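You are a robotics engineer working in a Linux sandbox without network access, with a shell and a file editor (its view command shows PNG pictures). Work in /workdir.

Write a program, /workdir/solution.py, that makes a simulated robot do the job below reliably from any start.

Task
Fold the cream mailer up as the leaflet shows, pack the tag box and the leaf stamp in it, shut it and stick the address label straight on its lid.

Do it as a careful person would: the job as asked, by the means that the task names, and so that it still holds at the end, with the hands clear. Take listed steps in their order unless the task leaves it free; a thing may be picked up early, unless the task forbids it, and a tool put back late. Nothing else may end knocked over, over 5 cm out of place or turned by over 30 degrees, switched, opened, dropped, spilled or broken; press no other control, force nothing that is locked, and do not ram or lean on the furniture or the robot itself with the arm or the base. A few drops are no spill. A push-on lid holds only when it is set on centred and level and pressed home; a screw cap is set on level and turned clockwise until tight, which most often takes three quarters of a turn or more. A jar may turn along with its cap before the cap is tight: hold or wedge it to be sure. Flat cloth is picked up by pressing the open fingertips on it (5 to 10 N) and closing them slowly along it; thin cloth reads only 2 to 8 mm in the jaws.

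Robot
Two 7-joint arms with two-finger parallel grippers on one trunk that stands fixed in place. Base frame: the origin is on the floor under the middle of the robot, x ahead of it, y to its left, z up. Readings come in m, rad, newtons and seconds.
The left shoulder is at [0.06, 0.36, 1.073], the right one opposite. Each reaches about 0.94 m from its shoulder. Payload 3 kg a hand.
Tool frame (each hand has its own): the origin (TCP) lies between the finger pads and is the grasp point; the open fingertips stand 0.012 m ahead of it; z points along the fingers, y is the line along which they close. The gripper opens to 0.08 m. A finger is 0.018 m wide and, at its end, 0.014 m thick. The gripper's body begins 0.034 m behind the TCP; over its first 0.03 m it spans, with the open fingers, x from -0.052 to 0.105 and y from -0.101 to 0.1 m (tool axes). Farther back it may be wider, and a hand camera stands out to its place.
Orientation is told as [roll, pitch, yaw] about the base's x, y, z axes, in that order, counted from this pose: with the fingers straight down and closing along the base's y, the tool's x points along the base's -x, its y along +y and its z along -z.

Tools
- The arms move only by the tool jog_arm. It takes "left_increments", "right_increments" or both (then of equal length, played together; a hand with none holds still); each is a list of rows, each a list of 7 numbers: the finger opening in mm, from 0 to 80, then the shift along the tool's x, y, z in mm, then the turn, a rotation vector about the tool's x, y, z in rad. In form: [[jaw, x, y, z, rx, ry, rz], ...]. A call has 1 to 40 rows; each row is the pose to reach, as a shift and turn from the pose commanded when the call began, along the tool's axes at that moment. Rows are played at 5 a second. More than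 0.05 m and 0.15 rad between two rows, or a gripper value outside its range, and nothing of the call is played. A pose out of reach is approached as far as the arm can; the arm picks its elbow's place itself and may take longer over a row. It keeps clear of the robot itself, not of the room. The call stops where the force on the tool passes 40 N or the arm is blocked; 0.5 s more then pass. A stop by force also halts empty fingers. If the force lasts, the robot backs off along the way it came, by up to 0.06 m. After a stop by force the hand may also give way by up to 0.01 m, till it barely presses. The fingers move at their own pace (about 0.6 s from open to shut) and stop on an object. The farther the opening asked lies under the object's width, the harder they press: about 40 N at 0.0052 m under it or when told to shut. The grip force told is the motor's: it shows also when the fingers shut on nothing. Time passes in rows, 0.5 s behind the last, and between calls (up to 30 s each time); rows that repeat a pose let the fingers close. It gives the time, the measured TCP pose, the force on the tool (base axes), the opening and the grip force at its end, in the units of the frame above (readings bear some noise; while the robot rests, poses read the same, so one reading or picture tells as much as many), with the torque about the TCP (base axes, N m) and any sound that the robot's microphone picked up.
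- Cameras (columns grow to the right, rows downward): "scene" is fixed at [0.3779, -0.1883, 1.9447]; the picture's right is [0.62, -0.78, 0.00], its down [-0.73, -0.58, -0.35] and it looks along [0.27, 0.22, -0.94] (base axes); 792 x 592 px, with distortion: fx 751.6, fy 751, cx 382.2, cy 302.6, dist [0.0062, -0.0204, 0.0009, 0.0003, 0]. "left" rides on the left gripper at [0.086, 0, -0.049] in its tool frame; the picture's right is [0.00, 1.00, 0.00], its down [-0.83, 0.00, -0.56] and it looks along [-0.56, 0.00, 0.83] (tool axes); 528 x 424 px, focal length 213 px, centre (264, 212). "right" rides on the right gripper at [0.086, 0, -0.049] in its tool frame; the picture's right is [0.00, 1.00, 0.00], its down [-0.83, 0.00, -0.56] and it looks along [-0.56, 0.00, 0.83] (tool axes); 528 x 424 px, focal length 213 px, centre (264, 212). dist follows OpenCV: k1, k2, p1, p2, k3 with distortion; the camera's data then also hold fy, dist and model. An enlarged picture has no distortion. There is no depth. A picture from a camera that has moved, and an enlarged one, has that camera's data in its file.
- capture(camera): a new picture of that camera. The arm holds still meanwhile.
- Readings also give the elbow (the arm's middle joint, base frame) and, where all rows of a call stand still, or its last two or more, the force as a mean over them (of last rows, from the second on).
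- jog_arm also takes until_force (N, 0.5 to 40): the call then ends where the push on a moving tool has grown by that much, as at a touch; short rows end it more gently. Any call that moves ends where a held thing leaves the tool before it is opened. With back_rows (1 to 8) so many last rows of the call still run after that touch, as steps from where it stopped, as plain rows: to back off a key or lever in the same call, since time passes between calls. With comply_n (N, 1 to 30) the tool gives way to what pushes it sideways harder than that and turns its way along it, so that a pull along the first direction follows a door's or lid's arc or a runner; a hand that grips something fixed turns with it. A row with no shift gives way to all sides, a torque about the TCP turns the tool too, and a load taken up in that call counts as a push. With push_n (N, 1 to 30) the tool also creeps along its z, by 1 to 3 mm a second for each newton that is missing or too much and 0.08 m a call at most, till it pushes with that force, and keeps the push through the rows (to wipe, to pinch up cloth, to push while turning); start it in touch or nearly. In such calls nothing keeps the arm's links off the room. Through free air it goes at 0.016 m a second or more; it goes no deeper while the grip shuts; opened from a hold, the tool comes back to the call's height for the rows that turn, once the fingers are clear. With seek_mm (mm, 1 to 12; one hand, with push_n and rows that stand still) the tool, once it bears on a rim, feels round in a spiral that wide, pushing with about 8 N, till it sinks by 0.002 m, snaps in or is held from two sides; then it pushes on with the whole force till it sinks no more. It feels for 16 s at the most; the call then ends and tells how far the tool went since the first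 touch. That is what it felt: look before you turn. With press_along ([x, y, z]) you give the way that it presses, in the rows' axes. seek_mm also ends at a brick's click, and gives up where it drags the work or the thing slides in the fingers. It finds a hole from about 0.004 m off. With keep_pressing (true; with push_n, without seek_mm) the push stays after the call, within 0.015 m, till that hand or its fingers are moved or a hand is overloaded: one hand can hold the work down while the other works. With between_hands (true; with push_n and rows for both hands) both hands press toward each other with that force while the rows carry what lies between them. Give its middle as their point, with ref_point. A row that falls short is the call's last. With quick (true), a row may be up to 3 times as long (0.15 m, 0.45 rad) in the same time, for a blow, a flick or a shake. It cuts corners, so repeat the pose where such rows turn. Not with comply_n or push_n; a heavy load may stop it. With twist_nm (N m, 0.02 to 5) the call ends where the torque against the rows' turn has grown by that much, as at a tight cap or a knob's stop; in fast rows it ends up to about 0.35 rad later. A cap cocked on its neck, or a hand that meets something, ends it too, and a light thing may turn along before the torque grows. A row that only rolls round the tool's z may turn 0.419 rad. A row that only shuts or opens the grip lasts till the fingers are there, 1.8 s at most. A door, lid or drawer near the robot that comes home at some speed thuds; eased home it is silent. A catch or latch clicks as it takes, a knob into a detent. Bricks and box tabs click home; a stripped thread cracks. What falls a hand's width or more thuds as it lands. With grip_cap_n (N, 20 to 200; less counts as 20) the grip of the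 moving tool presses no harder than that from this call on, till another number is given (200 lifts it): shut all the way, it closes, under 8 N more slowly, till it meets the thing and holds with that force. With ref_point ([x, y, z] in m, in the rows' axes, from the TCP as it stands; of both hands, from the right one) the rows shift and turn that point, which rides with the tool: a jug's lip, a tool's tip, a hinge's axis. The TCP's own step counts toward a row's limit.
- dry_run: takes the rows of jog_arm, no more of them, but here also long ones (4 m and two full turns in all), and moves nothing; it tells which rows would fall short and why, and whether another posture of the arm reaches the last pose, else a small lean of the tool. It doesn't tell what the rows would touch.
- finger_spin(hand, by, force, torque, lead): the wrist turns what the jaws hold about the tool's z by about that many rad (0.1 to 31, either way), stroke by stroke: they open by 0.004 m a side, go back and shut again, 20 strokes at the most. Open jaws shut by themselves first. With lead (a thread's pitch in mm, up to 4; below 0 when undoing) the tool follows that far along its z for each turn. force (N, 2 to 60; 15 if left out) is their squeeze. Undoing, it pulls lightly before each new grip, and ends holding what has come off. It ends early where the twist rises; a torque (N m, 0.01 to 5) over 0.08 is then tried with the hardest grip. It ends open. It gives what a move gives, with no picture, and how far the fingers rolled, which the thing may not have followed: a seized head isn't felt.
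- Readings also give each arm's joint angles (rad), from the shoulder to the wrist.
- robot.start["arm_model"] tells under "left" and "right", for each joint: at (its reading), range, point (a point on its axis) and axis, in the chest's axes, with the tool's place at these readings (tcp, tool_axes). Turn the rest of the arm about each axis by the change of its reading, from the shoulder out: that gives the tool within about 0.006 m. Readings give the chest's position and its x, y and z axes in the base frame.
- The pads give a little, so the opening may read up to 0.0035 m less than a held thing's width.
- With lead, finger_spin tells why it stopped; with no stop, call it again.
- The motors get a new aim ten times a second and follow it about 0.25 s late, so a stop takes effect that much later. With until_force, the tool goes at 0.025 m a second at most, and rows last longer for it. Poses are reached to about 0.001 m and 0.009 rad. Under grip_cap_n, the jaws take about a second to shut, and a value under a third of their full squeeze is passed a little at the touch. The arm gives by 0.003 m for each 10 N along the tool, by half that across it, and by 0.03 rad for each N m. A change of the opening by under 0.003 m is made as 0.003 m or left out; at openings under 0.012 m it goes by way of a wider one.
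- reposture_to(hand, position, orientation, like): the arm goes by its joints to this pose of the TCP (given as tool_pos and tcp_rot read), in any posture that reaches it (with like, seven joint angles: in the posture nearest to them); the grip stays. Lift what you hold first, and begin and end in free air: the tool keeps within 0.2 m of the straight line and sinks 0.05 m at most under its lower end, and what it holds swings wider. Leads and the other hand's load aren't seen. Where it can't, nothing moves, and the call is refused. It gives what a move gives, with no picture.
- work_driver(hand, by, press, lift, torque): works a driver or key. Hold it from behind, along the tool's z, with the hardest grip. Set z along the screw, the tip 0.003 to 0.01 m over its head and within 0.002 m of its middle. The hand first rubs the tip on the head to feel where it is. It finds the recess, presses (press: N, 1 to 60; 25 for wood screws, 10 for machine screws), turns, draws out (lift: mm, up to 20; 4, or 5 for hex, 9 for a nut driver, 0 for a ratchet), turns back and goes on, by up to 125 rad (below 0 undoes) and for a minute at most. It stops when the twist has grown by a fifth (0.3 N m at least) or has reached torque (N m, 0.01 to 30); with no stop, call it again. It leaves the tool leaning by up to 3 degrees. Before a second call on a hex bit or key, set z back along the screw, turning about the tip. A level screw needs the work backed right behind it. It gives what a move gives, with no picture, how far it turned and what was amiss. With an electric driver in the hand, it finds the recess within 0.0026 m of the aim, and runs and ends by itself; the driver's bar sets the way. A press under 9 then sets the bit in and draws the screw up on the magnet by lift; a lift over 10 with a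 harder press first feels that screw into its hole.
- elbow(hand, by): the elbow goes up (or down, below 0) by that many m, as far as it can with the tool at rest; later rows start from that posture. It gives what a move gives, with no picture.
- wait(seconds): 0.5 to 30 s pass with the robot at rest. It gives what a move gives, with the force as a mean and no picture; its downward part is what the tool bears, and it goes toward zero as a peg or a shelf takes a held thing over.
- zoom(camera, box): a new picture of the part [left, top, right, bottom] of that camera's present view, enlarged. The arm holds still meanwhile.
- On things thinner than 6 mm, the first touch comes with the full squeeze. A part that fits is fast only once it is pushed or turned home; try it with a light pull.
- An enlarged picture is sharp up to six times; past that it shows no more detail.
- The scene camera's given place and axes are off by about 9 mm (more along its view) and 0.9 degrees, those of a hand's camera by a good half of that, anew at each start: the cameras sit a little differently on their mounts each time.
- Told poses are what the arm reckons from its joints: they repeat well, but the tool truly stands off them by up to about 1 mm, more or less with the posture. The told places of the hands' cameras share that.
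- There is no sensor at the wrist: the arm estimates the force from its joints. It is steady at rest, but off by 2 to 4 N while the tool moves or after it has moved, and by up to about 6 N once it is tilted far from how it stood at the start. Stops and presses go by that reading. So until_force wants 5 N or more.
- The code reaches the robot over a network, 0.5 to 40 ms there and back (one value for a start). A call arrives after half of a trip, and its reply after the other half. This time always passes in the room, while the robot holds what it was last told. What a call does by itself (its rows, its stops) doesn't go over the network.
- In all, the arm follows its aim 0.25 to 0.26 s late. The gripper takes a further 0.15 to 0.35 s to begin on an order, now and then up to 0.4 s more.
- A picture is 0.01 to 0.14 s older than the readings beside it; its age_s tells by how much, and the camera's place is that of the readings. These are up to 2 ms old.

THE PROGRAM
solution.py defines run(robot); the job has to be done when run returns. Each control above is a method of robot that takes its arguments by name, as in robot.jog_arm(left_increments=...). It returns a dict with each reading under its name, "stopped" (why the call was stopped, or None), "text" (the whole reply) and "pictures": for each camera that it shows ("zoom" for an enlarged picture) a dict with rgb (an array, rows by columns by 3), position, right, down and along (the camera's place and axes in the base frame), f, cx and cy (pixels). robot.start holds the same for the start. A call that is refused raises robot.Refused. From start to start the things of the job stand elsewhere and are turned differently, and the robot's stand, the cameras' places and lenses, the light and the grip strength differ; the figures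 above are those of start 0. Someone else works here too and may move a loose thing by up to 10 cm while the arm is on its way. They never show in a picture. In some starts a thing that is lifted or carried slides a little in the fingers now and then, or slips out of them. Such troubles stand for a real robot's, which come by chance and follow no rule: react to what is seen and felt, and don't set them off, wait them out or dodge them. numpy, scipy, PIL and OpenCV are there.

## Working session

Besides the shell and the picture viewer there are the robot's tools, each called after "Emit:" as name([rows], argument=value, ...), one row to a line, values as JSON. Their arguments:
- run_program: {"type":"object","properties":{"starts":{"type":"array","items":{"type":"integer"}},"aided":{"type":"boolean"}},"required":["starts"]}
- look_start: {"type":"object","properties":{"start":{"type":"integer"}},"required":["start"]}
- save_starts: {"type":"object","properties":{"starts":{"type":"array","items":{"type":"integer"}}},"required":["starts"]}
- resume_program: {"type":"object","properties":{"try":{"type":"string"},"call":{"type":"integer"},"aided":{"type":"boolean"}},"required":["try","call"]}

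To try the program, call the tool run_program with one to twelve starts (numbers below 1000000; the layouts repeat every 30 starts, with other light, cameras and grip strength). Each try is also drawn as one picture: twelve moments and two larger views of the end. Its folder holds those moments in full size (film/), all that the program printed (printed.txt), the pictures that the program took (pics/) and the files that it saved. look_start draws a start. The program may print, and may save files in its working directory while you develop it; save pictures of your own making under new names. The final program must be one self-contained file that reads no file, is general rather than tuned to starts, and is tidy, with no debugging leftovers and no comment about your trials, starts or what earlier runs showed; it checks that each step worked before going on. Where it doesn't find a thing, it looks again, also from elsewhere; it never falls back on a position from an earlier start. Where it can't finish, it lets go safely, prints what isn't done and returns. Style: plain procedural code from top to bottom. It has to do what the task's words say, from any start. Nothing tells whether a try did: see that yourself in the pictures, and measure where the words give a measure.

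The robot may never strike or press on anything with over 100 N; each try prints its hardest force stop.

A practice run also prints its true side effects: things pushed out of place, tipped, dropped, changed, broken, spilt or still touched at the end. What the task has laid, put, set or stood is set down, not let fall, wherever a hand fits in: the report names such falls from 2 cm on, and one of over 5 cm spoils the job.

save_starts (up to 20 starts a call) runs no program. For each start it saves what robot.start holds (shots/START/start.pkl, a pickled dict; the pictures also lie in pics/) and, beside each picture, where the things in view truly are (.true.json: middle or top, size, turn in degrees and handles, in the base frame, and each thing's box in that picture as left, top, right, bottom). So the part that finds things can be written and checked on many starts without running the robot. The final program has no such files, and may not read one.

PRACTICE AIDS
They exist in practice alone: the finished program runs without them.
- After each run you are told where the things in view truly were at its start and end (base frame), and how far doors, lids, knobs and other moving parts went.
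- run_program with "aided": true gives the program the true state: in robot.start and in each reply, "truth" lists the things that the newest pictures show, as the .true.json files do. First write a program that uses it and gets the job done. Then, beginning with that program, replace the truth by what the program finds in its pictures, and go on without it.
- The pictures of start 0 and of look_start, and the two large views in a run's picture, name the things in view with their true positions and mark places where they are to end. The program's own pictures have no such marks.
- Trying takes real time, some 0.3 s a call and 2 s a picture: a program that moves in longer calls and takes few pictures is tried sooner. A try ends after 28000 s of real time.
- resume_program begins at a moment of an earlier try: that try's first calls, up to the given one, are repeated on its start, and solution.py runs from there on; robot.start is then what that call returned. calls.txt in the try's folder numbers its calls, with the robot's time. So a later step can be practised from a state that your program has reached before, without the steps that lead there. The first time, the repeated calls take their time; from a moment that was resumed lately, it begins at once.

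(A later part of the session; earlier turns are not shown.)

Emit:
run_program(starts=[116,93,117,102,90,107,119,97,103,106,99,115], aided=true)

```text
start 116: the program ran to its end; ended at 1007 s after 623 calls; force stops 3, the hardest at 42 N; side effects: none; picture: runs/057_start116/film.png
truly, at the start (base frame, m): cream mailer middle [0.454, 0.276, 0.741], turned -77.0 degrees; tag box middle [0.515, -0.066, 0.757], turned 0.0 degrees; cream mailer inside top [0.458, 0.277, 0.743], turned -77.0 degrees; leaf stamp middle [0.514, -0.166, 0.758], turned -86.0 degrees; address label middle [0.645, -0.117, 0.824], turned -90.0 degrees; label feeder middle [0.695, -0.117, 0.786], turned -90.0 degrees; brown project board middle [0.609, -0.117, 0.744], turned -90.0 degrees; cream mailer lid middle [0.626, 0.314, 0.741], turned to -0.0 degrees (shut 90.0, open 0.0); cream mailer back wall middle [0.541, 0.295, 0.741], turned to -0.0 degrees (shut 90.0, open 0.0); cream mailer left lid wing middle [0.604, 0.415, 0.741], turned to 0.0 degrees (shut 90.0, open 0.0); cream mailer left back ear middle [0.514, 0.408, 0.741], turned to 0.0 degrees (shut 90.0, open 0.0); cream mailer tuck flap middle [0.707, 0.332, 0.741], turned to -0.0 degrees (shut 90.0, open 0.0); cream mailer right lid wing middle [0.649, 0.213, 0.741], turned to 0.0 degrees (shut 90.0, open 0.0); cream mailer right back ear middle [0.565, 0.181, 0.741], turned to 0.0 degrees (shut 90.0, open 0.0); cream mailer left outer wall middle [0.428, 0.396, 0.741], turned to -0.0 degrees (shut 90.0, open 0.0); cream mailer left wall top middle [0.42, 0.428, 0.741], turned to 0.0 degrees (shut 90.0, open 0.0)
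truly, at the end (base frame, m): cream mailer middle [0.524, 0.222, 0.741], turned -89.0 degrees; address label middle [0.526, 0.203, 0.8], turned -88.0 degrees; cream mailer right wall top middle [0.526, 0.131, 0.801], turned to 86.3 degrees (shut 90.0, open 0.0); cream mailer left wall top middle [0.522, 0.312, 0.801], turned to 87.1 degrees (shut 90.0, open 0.0); brown project board middle [0.609, -0.117, 0.744], turned -90.0 degrees; cream mailer right front ear middle [0.493, 0.131, 0.77], turned to 89.5 degrees (shut 90.0, open 0.0); cream mailer right outer wall middle [0.527, 0.128, 0.771], turned to 89.5 degrees (shut 90.0, open 0.0); cream mailer left front ear middle [0.489, 0.311, 0.77], turned to 89.5 degrees (shut 90.0, open 0.0); cream mailer right inner wall middle [0.526, 0.135, 0.772], turned to 93.0 degrees (shut 90.0, open 0.0); cream mailer left outer wall middle [0.522, 0.315, 0.771], turned to 89.5 degrees (shut 90.0, open 0.0); cream mailer right lid wing middle [0.527, 0.141, 0.776], turned to 92.6 degrees (shut 90.0, open 0.0); felt pad middle [0.527, 0.663, 0.764], turned -90.0 degrees; cream mailer left inner wall middle [0.522, 0.308, 0.772], turned to 92.2 degrees (shut 90.0, open 0.0); cream mailer left lid wing middle [0.523, 0.303, 0.776], turned to 92.8 degrees (shut 90.0, open 0.0); label feeder middle [0.695, -0.117, 0.786], turned -90.0 degrees; red leaf blotter middle [0.625, 0.663, 0.764], turned -90.0 degrees
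truly, parts that move: cream mailer lid turns from 90 (shut) to 0 (open) degrees: -0 at the start, -2.8 to 91.5 on the way, 91.5 at the end; cream mailer back wall turns from 90 (shut) to 0 (open) degrees: -0 at the start, -0 to 91.3 on the way, 90.8 at the end; cream mailer left lid wing turns from 90 (shut) to 0 (open) degrees: 0 at the start, 0 to 157.4 on the way, 92.8 at the end; cream mailer left back ear turns from 90 (shut) to 0 (open) degrees: 0 at the start, 0 to 153.6 on the way, 89.5 at the end; cream mailer tuck flap turns from 90 (shut) to 0 (open) degrees: -0 at the start, -0 to 119 on the way, 88.1 at the end; cream mailer right lid wing turns from 90 (shut) to 0 (open) degrees: 0 at the start, -1.1 to 158.7 on the way, 92.6 at the end; cream mailer right back ear turns from 90 (shut) to 0 (open) degrees: 0 at the start, -0.1 to 153.2 on the way, 89.5 at the end; cream mailer left outer wall turns from 90 (shut) to 0 (open) degrees: -0 at the start, -0.1 to 90.5 on the way, 89.5 at the end

start 93: the program ran to its end; ended at 991 s after 625 calls; force stops 4, the hardest at 41 N; side effects: none; picture: runs/057_start93/film.png
truly, at the start (base frame, m): cream mailer middle [0.48, 0.143, 0.741], turned -106.0 degrees; tag box middle [0.489, -0.227, 0.757], turned -6.0 degrees; cream mailer inside top [0.484, 0.142, 0.743], turned -106.0 degrees; leaf stamp middle [0.479, -0.327, 0.758], turned -92.0 degrees; address label middle [0.614, -0.29, 0.824], turned -96.0 degrees; cream mailer back wall middle [0.566, 0.119, 0.741], turned to -0.0 degrees (shut 90.0, open 0.0); cream mailer left back ear middle [0.596, 0.231, 0.741], turned to 0.0 degrees (shut 90.0, open 0.0); cream mailer left outer wall middle [0.515, 0.261, 0.741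], turned to -0.0 degrees (shut 90.0, open 0.0); cream mailer lid middle [0.649, 0.095, 0.741], turned to -0.0 degrees (shut 90.0, open 0.0); cream mailer left lid wing middle [0.679, 0.194, 0.741], turned to 0.0 degrees (shut 90.0, open 0.0); cream mailer left wall top middle [0.524, 0.293, 0.741], turned to 0.0 degrees (shut 90.0, open 0.0); cream mailer right back ear middle [0.532, 0.008, 0.741], turned to 0.0 degrees (shut 90.0, open 0.0); cream mailer left inner wall middle [0.533, 0.324, 0.741], turned to 0.0 degrees (shut 90.0, open 0.0); cream mailer front wall middle [0.396, 0.168, 0.741], turned to 0.0 degrees (shut 90.0, open 0.0); cream mailer left front ear middle [0.429, 0.279, 0.741], turned to -0.0 degrees (shut 90.0, open 0.0); cream mailer right outer wall middle [0.446, 0.025, 0.741], turned to -0.0 degrees (shut 90.0, open 0.0)
truly, at the end (base frame, m): address label middle [0.522, 0.119, 0.8], turned -90.0 degrees; felt pad middle [0.527, 0.513, 0.764], turned -90.0 degrees; cream mailer right wall top middle [0.52, 0.047, 0.801], turned to 85.2 degrees (shut 90.0, open 0.0); cream mailer left wall top middle [0.522, 0.227, 0.801], turned to 87.1 degrees (shut 90.0, open 0.0); cream mailer right front ear middle [0.487, 0.047, 0.77], turned to 89.5 degrees (shut 90.0, open 0.0); cream mailer right outer wall middle [0.52, 0.044, 0.771], turned to 89.5 degrees (shut 90.0, open 0.0); cream mailer left front ear middle [0.489, 0.228, 0.77], turned to 89.5 degrees (shut 90.0, open 0.0); cream mailer left outer wall middle [0.522, 0.231, 0.771], turned to 89.5 degrees (shut 90.0, open 0.0); cream mailer right inner wall middle [0.52, 0.051, 0.772], turned to 94.1 degrees (shut 90.0, open 0.0); cream mailer right lid wing middle [0.521, 0.055, 0.776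], turned to 90.0 degrees (shut 90.0, open 0.0); red leaf blotter middle [0.625, 0.513, 0.764], turned -90.0 degrees; cream mailer left inner wall middle [0.522, 0.224, 0.772], turned to 92.2 degrees (shut 90.0, open 0.0); cream mailer left lid wing middle [0.522, 0.218, 0.776], turned to 92.4 degrees (shut 90.0, open 0.0); brown project board middle [0.578, -0.286, 0.744], turned -96.0 degrees; wing nut middle [0.53, 0.642, 0.758], turned 0.0 degrees; label feeder middle [0.664, -0.294, 0.786], turned -96.0 degrees
truly, parts that move: cream mailer back wall turns from 90 (shut) to 0 (open) degrees: -0 at the start, -0 to 91.3 on the way, 90.8 at the end; cream mailer left back ear turns from 90 (shut) to 0 (open) degrees: 0 at the start, 0 to 153.4 on the way, 89.5 at the end; cream mailer left outer wall turns from 90 (shut) to 0 (open) degrees: -0 at the start, -0.1 to 90.5 on the way, 89.5 at the end; cream mailer lid turns from 90 (shut) to 0 (open) degrees: -0 at the start, -2.6 to 91.5 on the way, 91.5 at the end; cream mailer left lid wing turns from 90 (shut) to 0 (open) degrees: 0 at the start, 0 to 157.2 on the way, 92.4 at the end; cream mailer left wall top turns from 90 (shut) to 0 (open) degrees: 0 at the start, -2.7 to 90.2 on the way, 87.1 at the end; cream mailer right back ear turns from 90 (shut) to 0 (open) degrees: 0 at the start, 0 to 153.6 on the way, 89.5 at the end; cream mailer left inner wall turns from 90 (shut) to 0 (open) degrees: 0 at the start, 0 to 127.6 on the way, 92.2 at the end

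start 117: the program ran to its end; ended at 897 s after 551 calls; force stops 0; side effects: none; picture: runs/057_start117/film.png
truly, at the start (base frame, m): cream mailer middle [0.481, 0.222, 0.741], turned -84.0 degrees; tag box middle [0.453, -0.145, 0.757], turned -1.0 degrees; cream mailer inside top [0.485, 0.222, 0.743], turned -84.0 degrees; leaf stamp middle [0.451, -0.245, 0.758], turned -87.0 degrees; address label middle [0.583, -0.198, 0.824], turned -91.0 degrees; label feeder middle [0.633, -0.2, 0.786], turned -91.0 degrees; brown project board middle [0.547, -0.198, 0.744], turned -91.0 degrees; cream mailer front wall middle [0.393, 0.213, 0.741], turned to 0.0 degrees (shut 90.0, open 0.0); cream mailer back wall middle [0.569, 0.231, 0.741], turned to -0.0 degrees (shut 90.0, open 0.0); cream mailer right outer wall middle [0.494, 0.1, 0.741], turned to -0.0 degrees (shut 90.0, open 0.0); cream mailer right front ear middle [0.406, 0.098, 0.741], turned to -0.0 degrees (shut 90.0, open 0.0); cream mailer right wall top middle [0.497, 0.067, 0.741], turned to 0.0 degrees (shut 90.0, open 0.0); cream mailer right back ear middle [0.58, 0.116, 0.741], turned to 0.0 degrees (shut 90.0, open 0.0); cream mailer left outer wall middle [0.468, 0.344, 0.741], turned to -0.0 degrees (shut 90.0, open 0.0); cream mailer left front ear middle [0.382, 0.328, 0.741], turned to -0.0 degrees (shut 90.0, open 0.0); cream mailer left back ear middle [0.555, 0.347, 0.741], turned to 0.0 degrees (shut 90.0, open 0.0)
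truly, at the end (base frame, m): cream mailer middle [0.525, 0.143, 0.741], turned -89.0 degrees; address label middle [0.527, 0.124, 0.8], turned -88.0 degrees; brown project board middle [0.547, -0.197, 0.744], turned -91.0 degrees; cream mailer right wall top middle [0.527, 0.052, 0.801], turned to 86.9 degrees (shut 90.0, open 0.0); label feeder middle [0.633, -0.199, 0.786], turned -91.0 degrees; cream mailer left wall top middle [0.524, 0.233, 0.801], turned to 87.6 degrees (shut 90.0, open 0.0); cream mailer right front ear middle [0.494, 0.052, 0.77], turned to 89.5 degrees (shut 90.0, open 0.0); cream mailer right outer wall middle [0.527, 0.049, 0.771], turned to 89.5 degrees (shut 90.0, open 0.0); cream mailer left front ear middle [0.491, 0.232, 0.77], turned to 89.5 degrees (shut 90.0, open 0.0); cream mailer left outer wall middle [0.524, 0.236, 0.771], turned to 89.5 degrees (shut 90.0, open 0.0); cream mailer right lid wing middle [0.527, 0.06, 0.776], turned to 89.2 degrees (shut 90.0, open 0.0); cream mailer right inner wall middle [0.527, 0.056, 0.772], turned to 92.4 degrees (shut 90.0, open 0.0); cream mailer left inner wall middle [0.524, 0.229, 0.772], turned to 91.7 degrees (shut 90.0, open 0.0); cream mailer left lid wing middle [0.524, 0.224, 0.776], turned to 91.7 degrees (shut 90.0, open 0.0); felt pad middle [0.527, 0.613, 0.764], turned -90.0 degrees; cream mailer lid middle [0.526, 0.143, 0.798], turned to 91.5 degrees (shut 90.0, open 0.0)
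truly, parts that move: cream mailer front wall turns from 90 (shut) to 0 (open) degrees: 0 at the start, 0 to 146.9 on the way, 89.4 at the end; cream mailer back wall turns from 90 (shut) to 0 (open) degrees: -0 at the start, -0 to 91.3 on the way, 90.8 at the end; cream mailer right outer wall turns from 90 (shut) to 0 (open) degrees: -0 at the start, -0.1 to 90.5 on the way, 89.5 at the end; cream mailer right front ear turns from 90 (shut) to 0 (open) degrees: -0 at the start, -27.9 to 155.5 on the way, 89.5 at the end; cream mailer right wall top turns from 90 (shut) to 0 (open) degrees: 0 at the start, -2.7 to 89.7 on the way, 86.9 at the end; cream mailer right back ear turns from 90 (shut) to 0 (open) degrees: 0 at the start, 0 to 152.9 on the way, 89.5 at the end; cream mailer left outer wall turns from 90 (shut) to 0 (open) degrees: -0 at the start, -0.1 to 90.5 on the way, 89.5 at the end; cream mailer left front ear turns from 90 (shut) to 0 (open) degrees: -0 at the start, -27.9 to 153.3 on the way, 89.5 at the end

start 102: the program ran to its end; ended at 956 s after 588 calls; force stops 1, the hardest at 42 N; side effects: none; picture: runs/057_start102/film.png
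truly, at the start (base frame, m): cream mailer middle [0.486, 0.166, 0.741], turned -100.0 degrees; tag box middle [0.524, -0.189, 0.757], turned 3.0 degrees; cream mailer inside top [0.49, 0.166, 0.743], turned -100.0 degrees; leaf stamp middle [0.529, -0.288, 0.758], turned -83.0 degrees; address label middle [0.657, -0.231, 0.824], turned -87.0 degrees; label feeder middle [0.707, -0.228, 0.786], turned -87.0 degrees; brown project board middle [0.621, -0.233, 0.744], turned -87.0 degrees; cream mailer left back ear middle [0.593, 0.265, 0.741], turned to 0.0 degrees (shut 90.0, open 0.0); cream mailer back wall middle [0.574, 0.15, 0.741], turned to -0.0 degrees (shut 90.0, open 0.0); cream mailer left outer wall middle [0.508, 0.287, 0.741], turned to -0.0 degrees (shut 90.0, open 0.0); cream mailer left wall top middle [0.514, 0.32, 0.741], turned to 0.0 degrees (shut 90.0, open 0.0); cream mailer left lid wing middle [0.679, 0.236, 0.741], turned to 0.0 degrees (shut 90.0, open 0.0); cream mailer lid middle [0.659, 0.135, 0.741], turned to -0.0 degrees (shut 90.0, open 0.0); cream mailer left inner wall middle [0.52, 0.351, 0.741], turned to 0.0 degrees (shut 90.0, open 0.0); cream mailer left front ear middle [0.421, 0.296, 0.741], turned to -0.0 degrees (shut 90.0, open 0.0); cream mailer front wall middle [0.4, 0.182, 0.741], turned to 0.0 degrees (shut 90.0, open 0.0)
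truly, at the end (base frame, m): cream mailer middle [0.521, 0.133, 0.741], turned -89.0 degrees; address label middle [0.521, 0.111, 0.8], turned -90.0 degrees; cream mailer right wall top middle [0.522, 0.043, 0.801], turned to 86.5 degrees (shut 90.0, open 0.0); cream mailer left wall top middle [0.52, 0.223, 0.801], turned to 87.7 degrees (shut 90.0, open 0.0); felt pad middle [0.527, 0.563, 0.764], turned -90.0 degrees; cream mailer right front ear middle [0.489, 0.042, 0.77], turned to 89.5 degrees (shut 90.0, open 0.0); cream mailer right outer wall middle [0.523, 0.039, 0.771], turned to 89.5 degrees (shut 90.0, open 0.0); cream mailer left front ear middle [0.487, 0.223, 0.77], turned to 89.5 degrees (shut 90.0, open 0.0); cream mailer left outer wall middle [0.52, 0.226, 0.771], turned to 89.5 degrees (shut 90.0, open 0.0); cream mailer right inner wall middle [0.522, 0.047, 0.772], turned to 92.8 degrees (shut 90.0, open 0.0); cream mailer right lid wing middle [0.523, 0.051, 0.776], turned to 91.4 degrees (shut 90.0, open 0.0); cream mailer left inner wall middle [0.52, 0.219, 0.772], turned to 91.6 degrees (shut 90.0, open 0.0); cream mailer left lid wing middle [0.52, 0.214, 0.776], turned to 91.7 degrees (shut 90.0, open 0.0); brown project board middle [0.621, -0.233, 0.744], turned -87.0 degrees; red leaf blotter middle [0.625, 0.563, 0.764], turned -90.0 degrees; label feeder middle [0.707, -0.228, 0.786], turned -87.0 degrees
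truly, parts that move: cream mailer left back ear turns from 90 (shut) to 0 (open) degrees: 0 at the start, -0.1 to 154.1 on the way, 89.5 at the end; cream mailer back wall turns from 90 (shut) to 0 (open) degrees: -0 at the start, -0 to 91.3 on the way, 90.8 at the end; cream mailer left outer wall turns from 90 (shut) to 0 (open) degrees: -0 at the start, -0.1 to 90.5 on the way, 89.5 at the end; cream mailer left wall top turns from 90 (shut) to 0 (open) degrees: 0 at the start, -2.4 to 90.9 on the way, 87.7 at the end; cream mailer left lid wing turns from 90 (shut) to 0 (open) degrees: 0 at the start, 0 to 157.9 on the way, 91.7 at the end; cream mailer lid turns from 90 (shut) to 0 (open) degrees: -0 at the start, -2.6 to 91.5 on the way, 91.5 at the end; cream mailer left inner wall turns from 90 (shut) to 0 (open) degrees: 0 at the start, 0 to 128.2 on the way, 91.6 at the end; cream mailer left front ear turns from 90 (shut) to 0 (open) degrees: -0 at the start, -27.9 to 152.2 on the way, 89.5 at the end

start 90: the program ran to its end; ended at 855 s after 520 calls; force stops 0; side effects: none; picture: runs/057_start90/film.png
truly, at the start (base frame, m): cream mailer middle [0.639, 0.223, 0.741], turned -91.0 degrees; tag box middle [0.802, -0.265, 0.757], turned 175.0 degrees; cream mailer inside top [0.643, 0.223, 0.743], turned -91.0 degrees; leaf stamp middle [0.811, -0.166, 0.758], turned 89.0 degrees; address label middle [0.676, -0.203, 0.824], turned 85.0 degrees; label feeder middle [0.626, -0.199, 0.786], turned 85.0 degrees; cream mailer front wall middle [0.551, 0.225, 0.741], turned to 0.0 degrees (shut 90.0, open 0.0); cream mailer left front ear middle [0.554, 0.341, 0.741], turned to -0.0 degrees (shut 90.0, open 0.0);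 brown project board middle [0.712, -0.207, 0.744], turned 85.0 degrees; cream mailer right front ear middle [0.549, 0.109, 0.741], turned to -0.0 degrees (shut 90.0, open 0.0); cream mailer left outer wall middle [0.642, 0.346, 0.741], turned to -0.0 degrees (shut 90.0, open 0.0); cream mailer left wall top middle [0.643, 0.379, 0.741], turned to 0.0 degrees (shut 90.0, open 0.0); cream mailer left inner wall middle [0.643, 0.411, 0.741], turned to 0.0 degrees (shut 90.0, open 0.0); cream mailer right outer wall middle [0.636, 0.1, 0.741], turned to -0.0 degrees (shut 90.0, open 0.0); cream mailer back wall middle [0.727, 0.221, 0.741], turned to -0.0 degrees (shut 90.0, open 0.0); cream mailer right wall top middle [0.635, 0.067, 0.741], turned to 0.0 degrees (shut 90.0, open 0.0)
truly, at the end (base frame, m): cream mailer middle [0.577, 0.144, 0.741], turned -90.0 degrees; address label middle [0.578, 0.125, 0.8], turned 90.0 degrees; label feeder middle [0.626, -0.203, 0.786], turned 87.0 degrees; cream mailer right wall top middle [0.577, 0.053, 0.801], turned to 87.3 degrees (shut 90.0, open 0.0); cream mailer left wall top middle [0.578, 0.234, 0.801], turned to 87.2 degrees (shut 90.0, open 0.0); cream mailer right front ear middle [0.544, 0.054, 0.77], turned to 89.5 degrees (shut 90.0, open 0.0); cream mailer right outer wall middle [0.577, 0.05, 0.771], turned to 89.5 degrees (shut 90.0, open 0.0); cream mailer left front ear middle [0.545, 0.234, 0.77], turned to 89.5 degrees (shut 90.0, open 0.0); cream mailer left outer wall middle [0.578, 0.237, 0.771], turned to 89.5 degrees (shut 90.0, open 0.0); cream mailer right inner wall middle [0.577, 0.057, 0.772], turned to 92.0 degrees (shut 90.0, open 0.0); cream mailer right lid wing middle [0.577, 0.062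, 0.776], turned to 91.5 degrees (shut 90.0, open 0.0); cream mailer left inner wall middle [0.578, 0.23, 0.772], turned to 92.1 degrees (shut 90.0, open 0.0); cream mailer left lid wing middle [0.578, 0.225, 0.776], turned to 92.6 degrees (shut 90.0, open 0.0); brown project board middle [0.712, -0.207, 0.744], turned 85.0 degrees; felt pad middle [0.677, 0.613, 0.764], turned -90.0 degrees; cream mailer lid middle [0.578, 0.144, 0.798], turned to 91.5 degrees (shut 90.0, open 0.0)
truly, parts that move: cream mailer front wall turns from 90 (shut) to 0 (open) degrees: 0 at the start, -1.2 to 146.1 on the way, 89.4 at the end; cream mailer left front ear turns from 90 (shut) to 0 (open) degrees: -0 at the start, -27.5 to 152.6 on the way, 89.5 at the end; cream mailer right front ear turns from 90 (shut) to 0 (open) degrees: -0 at the start, -27.5 to 152.2 on the way, 89.5 at the end; cream mailer left outer wall turns from 90 (shut) to 0 (open) degrees: -0 at the start, -0.1 to 90.5 on the way, 89.5 at the end; cream mailer left wall top turns from 90 (shut) to 0 (open) degrees: 0 at the start, -1.8 to 90.4 on the way, 87.2 at the end; cream mailer left inner wall turns from 90 (shut) to 0 (open) degrees: 0 at the start, 0 to 128.4 on the way, 92.1 at the end; cream mailer right outer wall turns from 90 (shut) to 0 (open) degrees: -0 at the start, -0.1 to 90.5 on the way, 89.5 at the end; cream mailer back wall turns from 90 (shut) to 0 (open) degrees: -0 at the start, -0 to 91.3 on the way, 90.8 at the end

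start 107: the program ran to its end; ended at 930 s after 572 calls; force stops 1, the hardest at 40 N; side effects: none; picture: runs/057_start107/film.png
truly, at the start (base frame, m): cream mailer middle [0.658, 0.192, 0.741], turned -64.0 degrees; tag box middle [0.632, -0.18, 0.757], turned 1.0 degrees; cream mailer inside top [0.661, 0.194, 0.743], turned -64.0 degrees; leaf stamp middle [0.633, -0.28, 0.758], turned -85.0 degrees; address label middle [0.763, -0.229, 0.824], turned -89.0 degrees; cream mailer front wall middle [0.579, 0.153, 0.741], turned to 0.0 degrees (shut 90.0, open 0.0); cream mailer left outer wall middle [0.604, 0.302, 0.741], turned to -0.0 degrees (shut 90.0, open 0.0); cream mailer back wall middle [0.737, 0.231, 0.741], turned to -0.0 degrees (shut 90.0, open 0.0); cream mailer left front ear middle [0.528, 0.258, 0.741], turned to -0.0 degrees (shut 90.0, open 0.0); brown project board middle [0.727, -0.229, 0.744], turned -89.0 degrees; cream mailer left wall top middle [0.589, 0.332, 0.741], turned to 0.0 degrees (shut 90.0, open 0.0); cream mailer right outer wall middle [0.712, 0.082, 0.741], turned to -0.0 degrees (shut 90.0, open 0.0); cream mailer left back ear middle [0.685, 0.335, 0.741], turned to 0.0 degrees (shut 90.0, open 0.0); cream mailer right front ear middle [0.631, 0.049, 0.741], turned to -0.0 degrees (shut 90.0, open 0.0); cream mailer right back ear middle [0.787, 0.126, 0.741], turned to 0.0 degrees (shut 90.0, open 0.0); cream mailer left inner wall middle [0.575, 0.361, 0.741], turned to 0.0 degrees (shut 90.0, open 0.0)
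truly, at the end (base frame, m): cream mailer middle [0.57, 0.133, 0.741], turned -90.0 degrees; address label middle [0.567, 0.114, 0.8], turned -90.0 degrees; cream mailer right wall top middle [0.57, 0.043, 0.801], turned to 86.5 degrees (shut 90.0, open 0.0); cream mailer left wall top middle [0.569, 0.223, 0.801], turned to 86.3 degrees (shut 90.0, open 0.0); cream mailer right front ear middle [0.537, 0.042, 0.77], turned to 89.5 degrees (shut 90.0, open 0.0); cream mailer right outer wall middle [0.57, 0.039, 0.771], turned to 89.5 degrees (shut 90.0, open 0.0); cream mailer left front ear middle [0.536, 0.223, 0.77], turned to 89.5 degrees (shut 90.0, open 0.0); cream mailer right inner wall middle [0.57, 0.046, 0.772], turned to 92.8 degrees (shut 90.0, open 0.0); cream mailer left outer wall middle [0.569, 0.226, 0.771], turned to 89.5 degrees (shut 90.0, open 0.0); cream mailer right lid wing middle [0.571, 0.052, 0.776], turned to 92.1 degrees (shut 90.0, open 0.0); cream mailer left inner wall middle [0.569, 0.219, 0.772], turned to 93.0 degrees (shut 90.0, open 0.0); cream mailer left lid wing middle [0.57, 0.214, 0.776], turned to 91.2 degrees (shut 90.0, open 0.0); felt pad middle [0.677, 0.563, 0.764], turned -90.0 degrees; brown project board middle [0.727, -0.229, 0.744], turned -89.0 degrees; cream mailer lid middle [0.571, 0.133, 0.798], turned to 91.5 degrees (shut 90.0, open 0.0); cream mailer front wall middle [0.511, 0.132, 0.771], turned to 89.4 degrees (shut 90.0, open 0.0)
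truly, parts that move: cream mailer front wall turns from 90 (shut) to 0 (open) degrees: 0 at the start, -0.5 to 146 on the way, 89.4 at the end; cream mailer left outer wall turns from 90 (shut) to 0 (open) degrees: -0 at the start, -0.1 to 90.5 on the way, 89.5 at the end; cream mailer back wall turns from 90 (shut) to 0 (open) degrees: -0 at the start, -0 to 91.3 on the way, 90.8 at the end; cream mailer left front ear turns from 90 (shut) to 0 (open) degrees: -0 at the start, -27.1 to 154.8 on the way, 89.5 at the end; cream mailer left wall top turns from 90 (shut) to 0 (open) degrees: 0 at the start, -1.9 to 90.5 on the way, 86.3 at the end; cream mailer right outer wall turns from 90 (shut) to 0 (open) degrees: -0 at the start, -0.1 to 90.5 on the way, 89.5 at the end; cream mailer left back ear turns from 90 (shut) to 0 (open) degrees: 0 at the start, 0 to 153 on the way, 89.5 at the end; cream mailer right front ear turns from 90 (shut) to 0 (open) degrees: -0 at the start, -27.1 to 151.7 on the way, 89.5 at the end

start 119: the program ran to its end; ended at 785 s after 483 calls; force stops 37, the hardest at 47 N; side effects: none; picture: runs/057_start119/film.png
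truly, at the start (base frame, m): cream mailer middle [0.652, 0.3, 0.741], turned -60.0 degrees; tag box middle [0.614, -0.076, 0.757], turned -4.0 degrees; cream mailer inside top [0.656, 0.302, 0.743], turned -60.0 degrees; leaf stamp middle [0.607, -0.176, 0.758], turned -90.0 degrees; address label middle [0.741, -0.135, 0.824], turned -94.0 degrees; cream mailer left front ear middle [0.519, 0.357, 0.741], turned to -0.0 degrees (shut 90.0, open 0.0); cream mailer front wall middle [0.576, 0.256, 0.741], turned to 0.0 degrees (shut 90.0, open 0.0); cream mailer left outer wall middle [0.591, 0.406, 0.741], turned to -0.0 degrees (shut 90.0, open 0.0); cream mailer left wall top middle [0.575, 0.435, 0.741], turned to 0.0 degrees (shut 90.0, open 0.0); cream mailer left inner wall middle [0.559, 0.463, 0.741], turned to 0.0 degrees (shut 90.0, open 0.0); brown project board middle [0.705, -0.133, 0.744], turned -94.0 degrees; label feeder middle [0.791, -0.139, 0.786], turned -94.0 degrees; cream mailer right front ear middle [0.635, 0.156, 0.741], turned to -0.0 degrees (shut 90.0, open 0.0); cream mailer left back ear middle [0.67, 0.444, 0.741], turned to 0.0 degrees (shut 90.0, open 0.0); cream mailer right outer wall middle [0.714, 0.193, 0.741], turned to -0.0 degrees (shut 90.0, open 0.0); cream mailer back wall middle [0.729, 0.344, 0.741], turned to -0.0 degrees (shut 90.0, open 0.0)
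truly, at the end (base frame, m): cream mailer middle [0.578, 0.217, 0.741], turned -88.0 degrees; tag box middle [0.615, -0.071, 0.757], turned -5.0 degrees; cream mailer inside top [0.582, 0.217, 0.743], turned -88.0 degrees; leaf stamp middle [0.606, -0.171, 0.758], turned -91.0 degrees; address label middle [0.741, -0.132, 0.824], turned -95.0 degrees; cream mailer left inner wall middle [0.572, 0.4, 0.757], turned to 32.0 degrees (shut 90.0, open 0.0); cream mailer right inner wall middle [0.585, 0.029, 0.742], turned to -0.0 degrees (shut 90.0, open 0.0); cream mailer right wall top middle [0.583, 0.061, 0.742], turned to 0.0 degrees (shut 90.0, open 0.0); cream mailer left wall top middle [0.573, 0.372, 0.742], turned to 0.2 degrees (shut 90.0, open 0.0); cream mailer right outer wall middle [0.582, 0.094, 0.742], turned to 0.0 degrees (shut 90.0, open 0.0); cream mailer right front ear middle [0.495, 0.098, 0.742], turned to 0.6 degrees (shut 90.0, open 0.0); cream mailer left outer wall middle [0.574, 0.34, 0.742], turned to 0.0 degrees (shut 90.0, open 0.0); cream mailer left front ear middle [0.487, 0.33, 0.742], turned to 0.1 degrees (shut 90.0, open 0.0); brown project board middle [0.705, -0.129, 0.744], turned -95.0 degrees; cream mailer right back ear middle [0.668, 0.127, 0.768], turned to 83.5 degrees (shut 90.0, open 0.0); cream mailer left back ear middle [0.662, 0.309, 0.768], turned to 91.1 degrees (shut 90.0, open 0.0)
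truly, parts that move: cream mailer left front ear turns from 90 (shut) to 0 (open) degrees: -0 at the start, -0 to 0.1 on the way, 0.1 at the end; cream mailer front wall turns from 90 (shut) to 0 (open) degrees: 0 at the start, 0 to 0 on the way, 0 at the end; cream mailer left outer wall turns from 90 (shut) to 0 (open) degrees: -0 at the start, -0.1 to -0 on the way, 0 at the end; cream mailer left wall top turns from 90 (shut) to 0 (open) degrees: 0 at the start, -0.3 to 6.8 on the way, 0.2 at the end; cream mailer left inner wall turns from 90 (shut) to 0 (open) degrees: 0 at the start, 0 to 72.2 on the way, 32 at the end; cream mailer right front ear turns from 90 (shut) to 0 (open) degrees: -0 at the start, -0 to 0.8 on the way, 0.6 at the end; cream mailer left back ear turns from 90 (shut) to 0 (open) degrees: 0 at the start, 0 to 154.1 on the way, 91.1 at the end; cream mailer right outer wall turns from 90 (shut) to 0 (open) degrees: -0 at the start, -0.1 to 0.6 on the way, 0 at the end
Stopped: a flap (('inner', -1)) does not come up. Not done: crease its right side; stand the front wall up; fold the right front ear in; fold the left front ear in; raise the back wall and lock the left side; lock the right side; pack the tag box; pack the leaf stamp; fold the tuck flap; fold the left wing; fold the right wing; shut the lid; stick the label on; check the box

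start 97: the program ran to its end; ended at 873 s after 535 calls; force stops 0; side effects: none; picture: runs/057_start97/film.png
truly, at the start (base frame, m): cream mailer middle [0.6, 0.258, 0.741], turned -99.0 degrees; tag box middle [0.639, -0.084, 0.757], turned 2.0 degrees; cream mailer inside top [0.604, 0.257, 0.743], turned -99.0 degrees; leaf stamp middle [0.642, -0.184, 0.758], turned -84.0 degrees; address label middle [0.771, -0.13, 0.824], turned -88.0 degrees; cream mailer front wall middle [0.513, 0.271, 0.741], turned to -0.0 degrees (shut 90.0, open 0.0); cream mailer left front ear middle [0.532, 0.385, 0.741], turned to -0.0 degrees (shut 90.0, open 0.0); cream mailer left outer wall middle [0.619, 0.379, 0.741], turned to -0.0 degrees (shut 90.0, open 0.0); cream mailer right front ear middle [0.497, 0.156, 0.741], turned to -0.0 degrees (shut 90.0, open 0.0); brown project board middle [0.735, -0.131, 0.744], turned -88.0 degrees; cream mailer left wall top middle [0.624, 0.412, 0.741], turned to 0.0 degrees (shut 90.0, open 0.0); cream mailer right outer wall middle [0.582, 0.136, 0.741], turned to -0.0 degrees (shut 90.0, open 0.0); cream mailer left inner wall middle [0.629, 0.444, 0.741], turned to 0.0 degrees (shut 90.0, open 0.0); label feeder middle [0.821, -0.129, 0.786], turned -88.0 degrees; cream mailer right inner wall middle [0.572, 0.072, 0.741], turned to 0.0 degrees (shut 90.0, open 0.0); cream mailer back wall middle [0.688, 0.244, 0.741], turned to -0.0 degrees (shut 90.0, open 0.0)
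truly, at the end (base frame, m): cream mailer middle [0.581, 0.184, 0.741], turned -88.0 degrees; address label middle [0.584, 0.165, 0.8], turned -87.0 degrees; cream mailer right wall top middle [0.585, 0.094, 0.801], turned to 87.2 degrees (shut 90.0, open 0.0); cream mailer left wall top middle [0.577, 0.274, 0.801], turned to 87.3 degrees (shut 90.0, open 0.0); cream mailer right front ear middle [0.551, 0.093, 0.77], turned to 89.5 degrees (shut 90.0, open 0.0); cream mailer right outer wall middle [0.585, 0.091, 0.771], turned to 89.5 degrees (shut 90.0, open 0.0); cream mailer left front ear middle [0.544, 0.273, 0.77], turned to 89.5 degrees (shut 90.0, open 0.0); cream mailer left outer wall middle [0.577, 0.278, 0.771], turned to 89.5 degrees (shut 90.0, open 0.0); cream mailer right inner wall middle [0.584, 0.098, 0.772], turned to 92.1 degrees (shut 90.0, open 0.0); cream mailer right lid wing middle [0.585, 0.103, 0.776], turned to 92.7 degrees (shut 90.0, open 0.0); cream mailer left inner wall middle [0.577, 0.27, 0.772], turned to 92.0 degrees (shut 90.0, open 0.0); cream mailer left lid wing middle [0.578, 0.265, 0.776], turned to 92.2 degrees (shut 90.0, open 0.0); brown project board middle [0.735, -0.131, 0.744], turned -88.0 degrees; cream mailer lid middle [0.582, 0.184, 0.798], turned to 91.5 degrees (shut 90.0, open 0.0); felt pad middle [0.677, 0.663, 0.764], turned -90.0 degrees; cream mailer front wall middle [0.522, 0.182, 0.771], turned to 89.4 degrees (shut 90.0, open 0.0)
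truly, parts that move: cream mailer front wall turns from 90 (shut) to 0 (open) degrees: -0 at the start, -0.8 to 146.9 on the way, 89.4 at the end; cream mailer left front ear turns from 90 (shut) to 0 (open) degrees: -0 at the start, -27.9 to 150.3 on the way, 89.5 at the end; cream mailer left outer wall turns from 90 (shut) to 0 (open) degrees: -0 at the start, -0.1 to 90.5 on the way, 89.5 at the end; cream mailer right front ear turns from 90 (shut) to 0 (open) degrees: -0 at the start, -27.9 to 151.6 on the way, 89.5 at the end; cream mailer left wall top turns from 90 (shut) to 0 (open) degrees: 0 at the start, -2.5 to 89.9 on the way, 87.3 at the end; cream mailer right outer wall turns from 90 (shut) to 0 (open) degrees: -0 at the start, -0.1 to 90.5 on the way, 89.5 at the end; cream mailer left inner wall turns from 90 (shut) to 0 (open) degrees: 0 at the start, 0 to 127.7 on the way, 92 at the end; cream mailer right inner wall turns from 90 (shut) to 0 (open) degrees: 0 at the start, 0 to 131.6 on the way, 92.1 at the end

start 103: the program ran to its end; ended at 884 s after 546 calls; force stops 2, the hardest at 40 N; side effects: none; picture: runs/057_start103/film.png
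truly, at the start (base frame, m): cream mailer middle [0.559, 0.347, 0.741], turned -98.0 degrees; tag box middle [0.496, -0.03, 0.757], turned -5.0 degrees; cream mailer inside top [0.563, 0.346, 0.743], turned -98.0 degrees; leaf stamp middle [0.488, -0.13, 0.758], turned -91.0 degrees; address label middle [0.622, -0.09, 0.824], turned -95.0 degrees; cream mailer front wall middle [0.472, 0.359, 0.741], turned to 0.0 degrees (shut 90.0, open 0.0); brown project board middle [0.586, -0.087, 0.744], turned -95.0 degrees; cream mailer left outer wall middle [0.576, 0.469, 0.741], turned to -0.0 degrees (shut 90.0, open 0.0); cream mailer left front ear middle [0.489, 0.474, 0.741], turned to -0.0 degrees (shut 90.0, open 0.0); label feeder middle [0.672, -0.094, 0.786], turned -95.0 degrees; cream mailer left wall top middle [0.581, 0.501, 0.741], turned to 0.0 degrees (shut 90.0, open 0.0); cream mailer back wall middle [0.647, 0.335, 0.741], turned to -0.0 degrees (shut 90.0, open 0.0); cream mailer left back ear middle [0.661, 0.45, 0.741], turned to 0.0 degrees (shut 90.0, open 0.0); cream mailer left inner wall middle [0.585, 0.533, 0.741], turned to 0.0 degrees (shut 90.0, open 0.0); cream mailer right front ear middle [0.456, 0.244, 0.741], turned to -0.0 degrees (shut 90.0, open 0.0); cream mailer right outer wall middle [0.542, 0.225, 0.741], turned to -0.0 degrees (shut 90.0, open 0.0)
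truly, at the end (base frame, m): address label middle [0.516, 0.242, 0.8], turned -88.0 degrees; cream mailer right wall top middle [0.515, 0.172, 0.801], turned to 86.4 degrees (shut 90.0, open 0.0); cream mailer left wall top middle [0.514, 0.352, 0.801], turned to 87.2 degrees (shut 90.0, open 0.0); brown project board middle [0.586, -0.087, 0.744], turned -95.0 degrees; cream mailer right front ear middle [0.482, 0.172, 0.77], turned to 89.5 degrees (shut 90.0, open 0.0); cream mailer right outer wall middle [0.515, 0.169, 0.771], turned to 89.5 degrees (shut 90.0, open 0.0); cream mailer right lid wing middle [0.515, 0.18, 0.776], turned to 89.6 degrees (shut 90.0, open 0.0); cream mailer right inner wall middle [0.515, 0.176, 0.772], turned to 92.9 degrees (shut 90.0, open 0.0); cream mailer left outer wall middle [0.514, 0.356, 0.771], turned to 89.5 degrees (shut 90.0, open 0.0); cream mailer left inner wall middle [0.514, 0.349, 0.772], turned to 92.1 degrees (shut 90.0, open 0.0); cream mailer left lid wing middle [0.515, 0.344, 0.776], turned to 91.4 degrees (shut 90.0, open 0.0); label feeder middle [0.672, -0.094, 0.786], turned -95.0 degrees; felt pad middle [0.577, 0.713, 0.764], turned -90.0 degrees; cream mailer lid middle [0.515, 0.262, 0.798], turned to 91.5 degrees (shut 90.0, open 0.0); cream mailer front wall middle [0.455, 0.262, 0.771], turned to 89.4 degrees (shut 90.0, open 0.0); cream mailer tuck flap middle [0.458, 0.262, 0.77], turned to 88.0 degrees (shut 90.0, open 0.0)
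truly, parts that move: cream mailer front wall turns from 90 (shut) to 0 (open) degrees: 0 at the start, 0 to 141.8 on the way, 89.4 at the end; cream mailer left outer wall turns from 90 (shut) to 0 (open) degrees: -0 at the start, -0.1 to 90.5 on the way, 89.5 at the end; cream mailer left front ear turns from 90 (shut) to 0 (open) degrees: -0 at the start, -14.7 to 150.6 on the way, 89.5 at the end; cream mailer left wall top turns from 90 (shut) to 0 (open) degrees: 0 at the start, -2.5 to 90.5 on the way, 87.2 at the end; cream mailer back wall turns from 90 (shut) to 0 (open) degrees: -0 at the start, -0 to 91.3 on the way, 90.8 at the end; cream mailer left back ear turns from 90 (shut) to 0 (open) degrees: 0 at the start, 0 to 154 on the way, 89.5 at the end; cream mailer left inner wall turns from 90 (shut) to 0 (open) degrees: 0 at the start, 0 to 126.2 on the way, 92.1 at the end; cream mailer right front ear turns from 90 (shut) to 0 (open) degrees: -0 at the start, -14.7 to 153.3 on the way, 89.5 at the end

start 106: the program ran to its end; ended at 616 s after 377 calls; force stops 11, the hardest at 49 N; side effects: none; picture: runs/057_start106/film.png
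truly, at the start (base frame, m): cream mailer middle [0.573, 0.319, 0.741], turned -91.0 degrees; tag box middle [0.61, -0.032, 0.757], turned -2.0 degrees; cream mailer inside top [0.577, 0.319, 0.743], turned -91.0 degrees; leaf stamp middle [0.606, -0.132, 0.758], turned -88.0 degrees; address label middle [0.738, -0.087, 0.824], turned -92.0 degrees; cream mailer front wall middle [0.485, 0.321, 0.741], turned to 0.0 degrees (shut 90.0, open 0.0); cream mailer right front ear middle [0.484, 0.205, 0.741], turned to -0.0 degrees (shut 90.0, open 0.0); cream mailer right outer wall middle [0.571, 0.196, 0.741], turned to -0.0 degrees (shut 90.0, open 0.0); cream mailer left front ear middle [0.489, 0.437, 0.741], turned to -0.0 degrees (shut 90.0, open 0.0); cream mailer right wall top middle [0.57, 0.163, 0.741], turned to 0.0 degrees (shut 90.0, open 0.0); cream mailer left outer wall middle [0.576, 0.442, 0.741], turned to -0.0 degrees (shut 90.0, open 0.0); cream mailer back wall middle [0.662, 0.317, 0.741], turned to -0.0 degrees (shut 90.0, open 0.0); cream mailer right inner wall middle [0.57, 0.131, 0.741], turned to 0.0 degrees (shut 90.0, open 0.0); cream mailer right back ear middle [0.658, 0.201, 0.741], turned to 0.0 degrees (shut 90.0, open 0.0); cream mailer left wall top middle [0.577, 0.475, 0.741], turned to 0.0 degrees (shut 90.0, open 0.0); cream mailer left back ear middle [0.663, 0.434, 0.741], turned to 0.0 degrees (shut 90.0, open 0.0)
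truly, at the end (base frame, m): cream mailer middle [0.473, 0.315, 0.742], turned -106.0 degrees; tag box middle [0.61, -0.032, 0.757], turned -2.0 degrees; cream mailer inside top [0.477, 0.314, 0.743], turned -106.0 degrees; leaf stamp middle [0.606, -0.132, 0.758], turned -88.0 degrees; address label middle [0.738, -0.087, 0.824], turned -92.0 degrees; cream mailer left inner wall middle [0.506, 0.431, 0.8], turned to 60.1 degrees (shut 90.0, open 0.0); cream mailer left wall top middle [0.513, 0.452, 0.778], turned to 46.2 degrees (shut 90.0, open 0.0); cream mailer right lid wing middle [0.58, 0.177, 0.826], turned to -0.1 degrees (shut 90.0, open 0.0); cream mailer left front ear middle [0.463, 0.412, 0.773], turned to 89.4 degrees (shut 90.0, open 0.0); cream mailer left outer wall middle [0.506, 0.429, 0.758], turned to 34.5 degrees (shut 90.0, open 0.0); cream mailer left lid wing middle [0.637, 0.376, 0.826], turned to 0.2 degrees (shut 90.0, open 0.0); cream mailer left back ear middle [0.555, 0.385, 0.78], turned to 91.2 degrees (shut 90.0, open 0.0); cream mailer right inner wall middle [0.423, 0.141, 0.76], turned to 38.5 degrees (shut 90.0, open 0.0); cream mailer right back ear middle [0.506, 0.213, 0.78], turned to 90.3 degrees (shut 90.0, open 0.0); cream mailer right wall top middle [0.43, 0.166, 0.742], turned to 1.7 degrees (shut 90.0, open 0.0); felt pad middle [0.627, 0.713, 0.764], turned -90.0 degrees
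truly, parts that move: cream mailer front wall turns from 90 (shut) to 0 (open) degrees: 0 at the start, -0.1 to 145.8 on the way, 82.6 at the end; cream mailer right front ear turns from 90 (shut) to 0 (open) degrees: -0 at the start, -26.6 to 151.9 on the way, 90.1 at the end; cream mailer right outer wall turns from 90 (shut) to 0 (open) degrees: -0 at the start, -0.1 to 0.8 on the way, -0 at the end; cream mailer left front ear turns from 90 (shut) to 0 (open) degrees: -0 at the start, -26.6 to 150.3 on the way, 89.4 at the end; cream mailer right wall top turns from 90 (shut) to 0 (open) degrees: 0 at the start, 0 to 7.8 on the way, 1.7 at the end; cream mailer left outer wall turns from 90 (shut) to 0 (open) degrees: -0 at the start, -0.1 to 90.5 on the way, 34.5 at the end; cream mailer back wall turns from 90 (shut) to 0 (open) degrees: -0 at the start, -0 to 88.8 on the way, 45.8 at the end; cream mailer right inner wall turns from 90 (shut) to 0 (open) degrees: 0 at the start, 0 to 72.3 on the way, 38.5 at the end
Stopped: the mailer is not to be seen. Not done: raise the back wall and lock the left side; lock the right side; pack the tag box; pack the leaf stamp; fold the tuck flap; fold the left wing; fold the right wing; shut the lid; stick the label on; check the box

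start 99: the program ran to its end; ended at 934 s after 582 calls; force stops 2, the hardest at 40 N; side effects: none; picture: runs/057_start99/film.png
truly, at the start (base frame, m): cream mailer middle [0.507, 0.2, 0.741], turned -75.0 degrees; tag box middle [0.514, -0.177, 0.757], turned 2.0 degrees; cream mailer inside top [0.51, 0.201, 0.743], turned -75.0 degrees; leaf stamp middle [0.517, -0.277, 0.758], turned -84.0 degrees; address label middle [0.647, -0.223, 0.824], turned -88.0 degrees; label feeder middle [0.697, -0.222, 0.786], turned -88.0 degrees; brown project board middle [0.611, -0.224, 0.744], turned -88.0 degrees; cream mailer back wall middle [0.592, 0.222, 0.741], turned to -0.0 degrees (shut 90.0, open 0.0); cream mailer lid middle [0.676, 0.245, 0.741], turned to -0.0 degrees (shut 90.0, open 0.0); cream mailer left back ear middle [0.561, 0.334, 0.741], turned to 0.0 degrees (shut 90.0, open 0.0); cream mailer right back ear middle [0.621, 0.11, 0.741], turned to 0.0 degrees (shut 90.0, open 0.0); cream mailer left lid wing middle [0.651, 0.345, 0.741], turned to 0.0 degrees (shut 90.0, open 0.0); cream mailer left outer wall middle [0.475, 0.319, 0.741], turned to -0.0 degrees (shut 90.0, open 0.0); cream mailer right lid wing middle [0.704, 0.145, 0.741], turned to 0.0 degrees (shut 90.0, open 0.0); cream mailer right outer wall middle [0.538, 0.081, 0.741], turned to -0.0 degrees (shut 90.0, open 0.0); cream mailer left wall top middle [0.467, 0.35, 0.741], turned to 0.0 degrees (shut 90.0, open 0.0)
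truly, at the end (base frame, m): cream mailer middle [0.521, 0.135, 0.741], turned -88.0 degrees; address label middle [0.523, 0.115, 0.8], turned -87.0 degrees; cream mailer right wall top middle [0.523, 0.045, 0.801], turned to 87.0 degrees (shut 90.0, open 0.0); cream mailer left wall top middle [0.518, 0.226, 0.801], turned to 87.6 degrees (shut 90.0, open 0.0); felt pad middle [0.527, 0.563, 0.764], turned -90.0 degrees; cream mailer right outer wall middle [0.523, 0.042, 0.771], turned to 89.5 degrees (shut 90.0, open 0.0); cream mailer left front ear middle [0.485, 0.225, 0.77], turned to 89.5 degrees (shut 90.0, open 0.0); cream mailer left outer wall middle [0.518, 0.229, 0.771], turned to 89.5 degrees (shut 90.0, open 0.0); cream mailer right inner wall middle [0.523, 0.049, 0.772], turned to 92.3 degrees (shut 90.0, open 0.0); cream mailer right lid wing middle [0.523, 0.053, 0.776], turned to 90.0 degrees (shut 90.0, open 0.0); cream mailer left inner wall middle [0.518, 0.222, 0.772], turned to 91.7 degrees (shut 90.0, open 0.0); brown project board middle [0.611, -0.224, 0.744], turned -88.0 degrees; cream mailer left lid wing middle [0.519, 0.217, 0.776], turned to 91.8 degrees (shut 90.0, open 0.0); label feeder middle [0.697, -0.222, 0.786], turned -88.0 degrees; red leaf blotter middle [0.625, 0.563, 0.764], turned -90.0 degrees; cream mailer lid middle [0.521, 0.135, 0.798], turned to 91.5 degrees (shut 90.0, open 0.0)
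truly, parts that move: cream mailer back wall turns from 90 (shut) to 0 (open) degrees: -0 at the start, -0 to 91.3 on the way, 90.8 at the end; cream mailer lid turns from 90 (shut) to 0 (open) degrees: -0 at the start, -2.8 to 91.5 on the way, 91.5 at the end; cream mailer left back ear turns from 90 (shut) to 0 (open) degrees: 0 at the start, 0 to 154.5 on the way, 89.5 at the end; cream mailer right back ear turns from 90 (shut) to 0 (open) degrees: 0 at the start, -0.1 to 153.3 on the way, 89.5 at the end; cream mailer left lid wing turns from 90 (shut) to 0 (open) degrees: 0 at the start, 0 to 157.6 on the way, 91.8 at the end; cream mailer left outer wall turns from 90 (shut) to 0 (open) degrees: -0 at the start, -0.1 to 90.5 on the way, 89.5 at the end; cream mailer right lid wing turns from 90 (shut) to 0 (open) degrees: 0 at the start, -0.2 to 157.1 on the way, 90 at the end; cream mailer right outer wall turns from 90 (shut) to 0 (open) degrees: -0 at the start, -0.1 to 90.6 on the way, 89.5 at the end

start 115: the program ran to its end; ended at 936 s after 568 calls; force stops 1, the hardest at 40 N; side effects: none; picture: runs/057_start115/film.png
truly, at the start (base frame, m): cream mailer middle [0.505, 0.295, 0.741], turned -106.0 degrees; tag box middle [0.49, -0.092, 0.757], turned 2.0 degrees; cream mailer inside top [0.509, 0.294, 0.743], turned -106.0 degrees; leaf stamp middle [0.493, -0.192, 0.758], turned -84.0 degrees; address label middle [0.623, -0.138, 0.824], turned -88.0 degrees; label feeder middle [0.673, -0.136, 0.786], turned -88.0 degrees; brown project board middle [0.587, -0.139, 0.744], turned -88.0 degrees; cream mailer back wall middle [0.59, 0.271, 0.741], turned to -0.0 degrees (shut 90.0, open 0.0); cream mailer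 front wall middle [0.42, 0.319, 0.741], turned to 0.0 degrees (shut 90.0, open 0.0); cream mailer right outer wall middle [0.472, 0.177, 0.741], turned to -0.0 degrees (shut 90.0, open 0.0); cream mailer right back ear middle [0.557, 0.16, 0.741], turned to 0.0 degrees (shut 90.0, open 0.0); cream mailer right wall top middle [0.463, 0.145, 0.741], turned to 0.0 degrees (shut 90.0, open 0.0); cream mailer right front ear middle [0.39, 0.207, 0.741], turned to -0.0 degrees (shut 90.0, open 0.0); cream mailer left outer wall middle [0.538, 0.414, 0.741], turned to -0.0 degrees (shut 90.0, open 0.0); cream mailer left back ear middle [0.62, 0.383, 0.741], turned to 0.0 degrees (shut 90.0, open 0.0); cream mailer lid middle [0.674, 0.248, 0.741], turned to -0.0 degrees (shut 90.0, open 0.0)
truly, at the end (base frame, m): address label middle [0.518, 0.182, 0.8], turned -90.0 degrees; cream mailer right wall top middle [0.518, 0.109, 0.801], turned to 86.4 degrees (shut 90.0, open 0.0); cream mailer left wall top middle [0.517, 0.29, 0.801], turned to 87.9 degrees (shut 90.0, open 0.0); brown project board middle [0.587, -0.139, 0.744], turned -88.0 degrees; cream mailer right outer wall middle [0.518, 0.106, 0.771], turned to 89.5 degrees (shut 90.0, open 0.0); cream mailer left outer wall middle [0.517, 0.293, 0.771], turned to 89.5 degrees (shut 90.0, open 0.0); cream mailer right inner wall middle [0.518, 0.113, 0.772], turned to 92.9 degrees (shut 90.0, open 0.0); cream mailer right lid wing middle [0.518, 0.119, 0.776], turned to 92.1 degrees (shut 90.0, open 0.0); cream mailer left inner wall middle [0.517, 0.286, 0.772], turned to 91.4 degrees (shut 90.0, open 0.0); cream mailer left lid wing middle [0.518, 0.281, 0.776], turned to 91.5 degrees (shut 90.0, open 0.0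); label feeder middle [0.68, -0.131, 0.786], turned -94.0 degrees; felt pad middle [0.577, 0.663, 0.764], turned -90.0 degrees; cream mailer lid middle [0.518, 0.2, 0.798], turned to 91.5 degrees (shut 90.0, open 0.0); cream mailer front wall middle [0.458, 0.2, 0.771], turned to 89.4 degrees (shut 90.0, open 0.0); cream mailer tuck flap middle [0.461, 0.2, 0.77], turned to 88.0 degrees (shut 90.0, open 0.0); red leaf blotter middle [0.675, 0.663, 0.764], turned -90.0 degrees
truly, parts that move: cream mailer back wall turns from 90 (shut) to 0 (open) degrees: -0 at the start, -0 to 91.3 on the way, 90.8 at the end; cream mailer front wall turns from 90 (shut) to 0 (open) degrees: 0 at the start, 0 to 146.8 on the way, 89.4 at the end; cream mailer right outer wall turns from 90 (shut) to 0 (open) degrees: -0 at the start, -0.1 to 90.6 on the way, 89.5 at the end; cream mailer right back ear turns from 90 (shut) to 0 (open) degrees: 0 at the start, 0 to 153.1 on the way, 89.5 at the end; cream mailer right wall top turns from 90 (shut) to 0 (open) degrees: 0 at the start, -2.5 to 89.5 on the way, 86.4 at the end; cream mailer right front ear turns from 90 (shut) to 0 (open) degrees: -0 at the start, -27.9 to 150.9 on the way, 89.5 at the end; cream mailer left outer wall turns from 90 (shut) to 0 (open) degrees: -0 at the start, -0.1 to 90.5 on the way, 89.5 at the end; cream mailer left back ear turns from 90 (shut) to 0 (open) degrees: 0 at the start, 0 to 154.1 on the way, 89.5 at the end
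```

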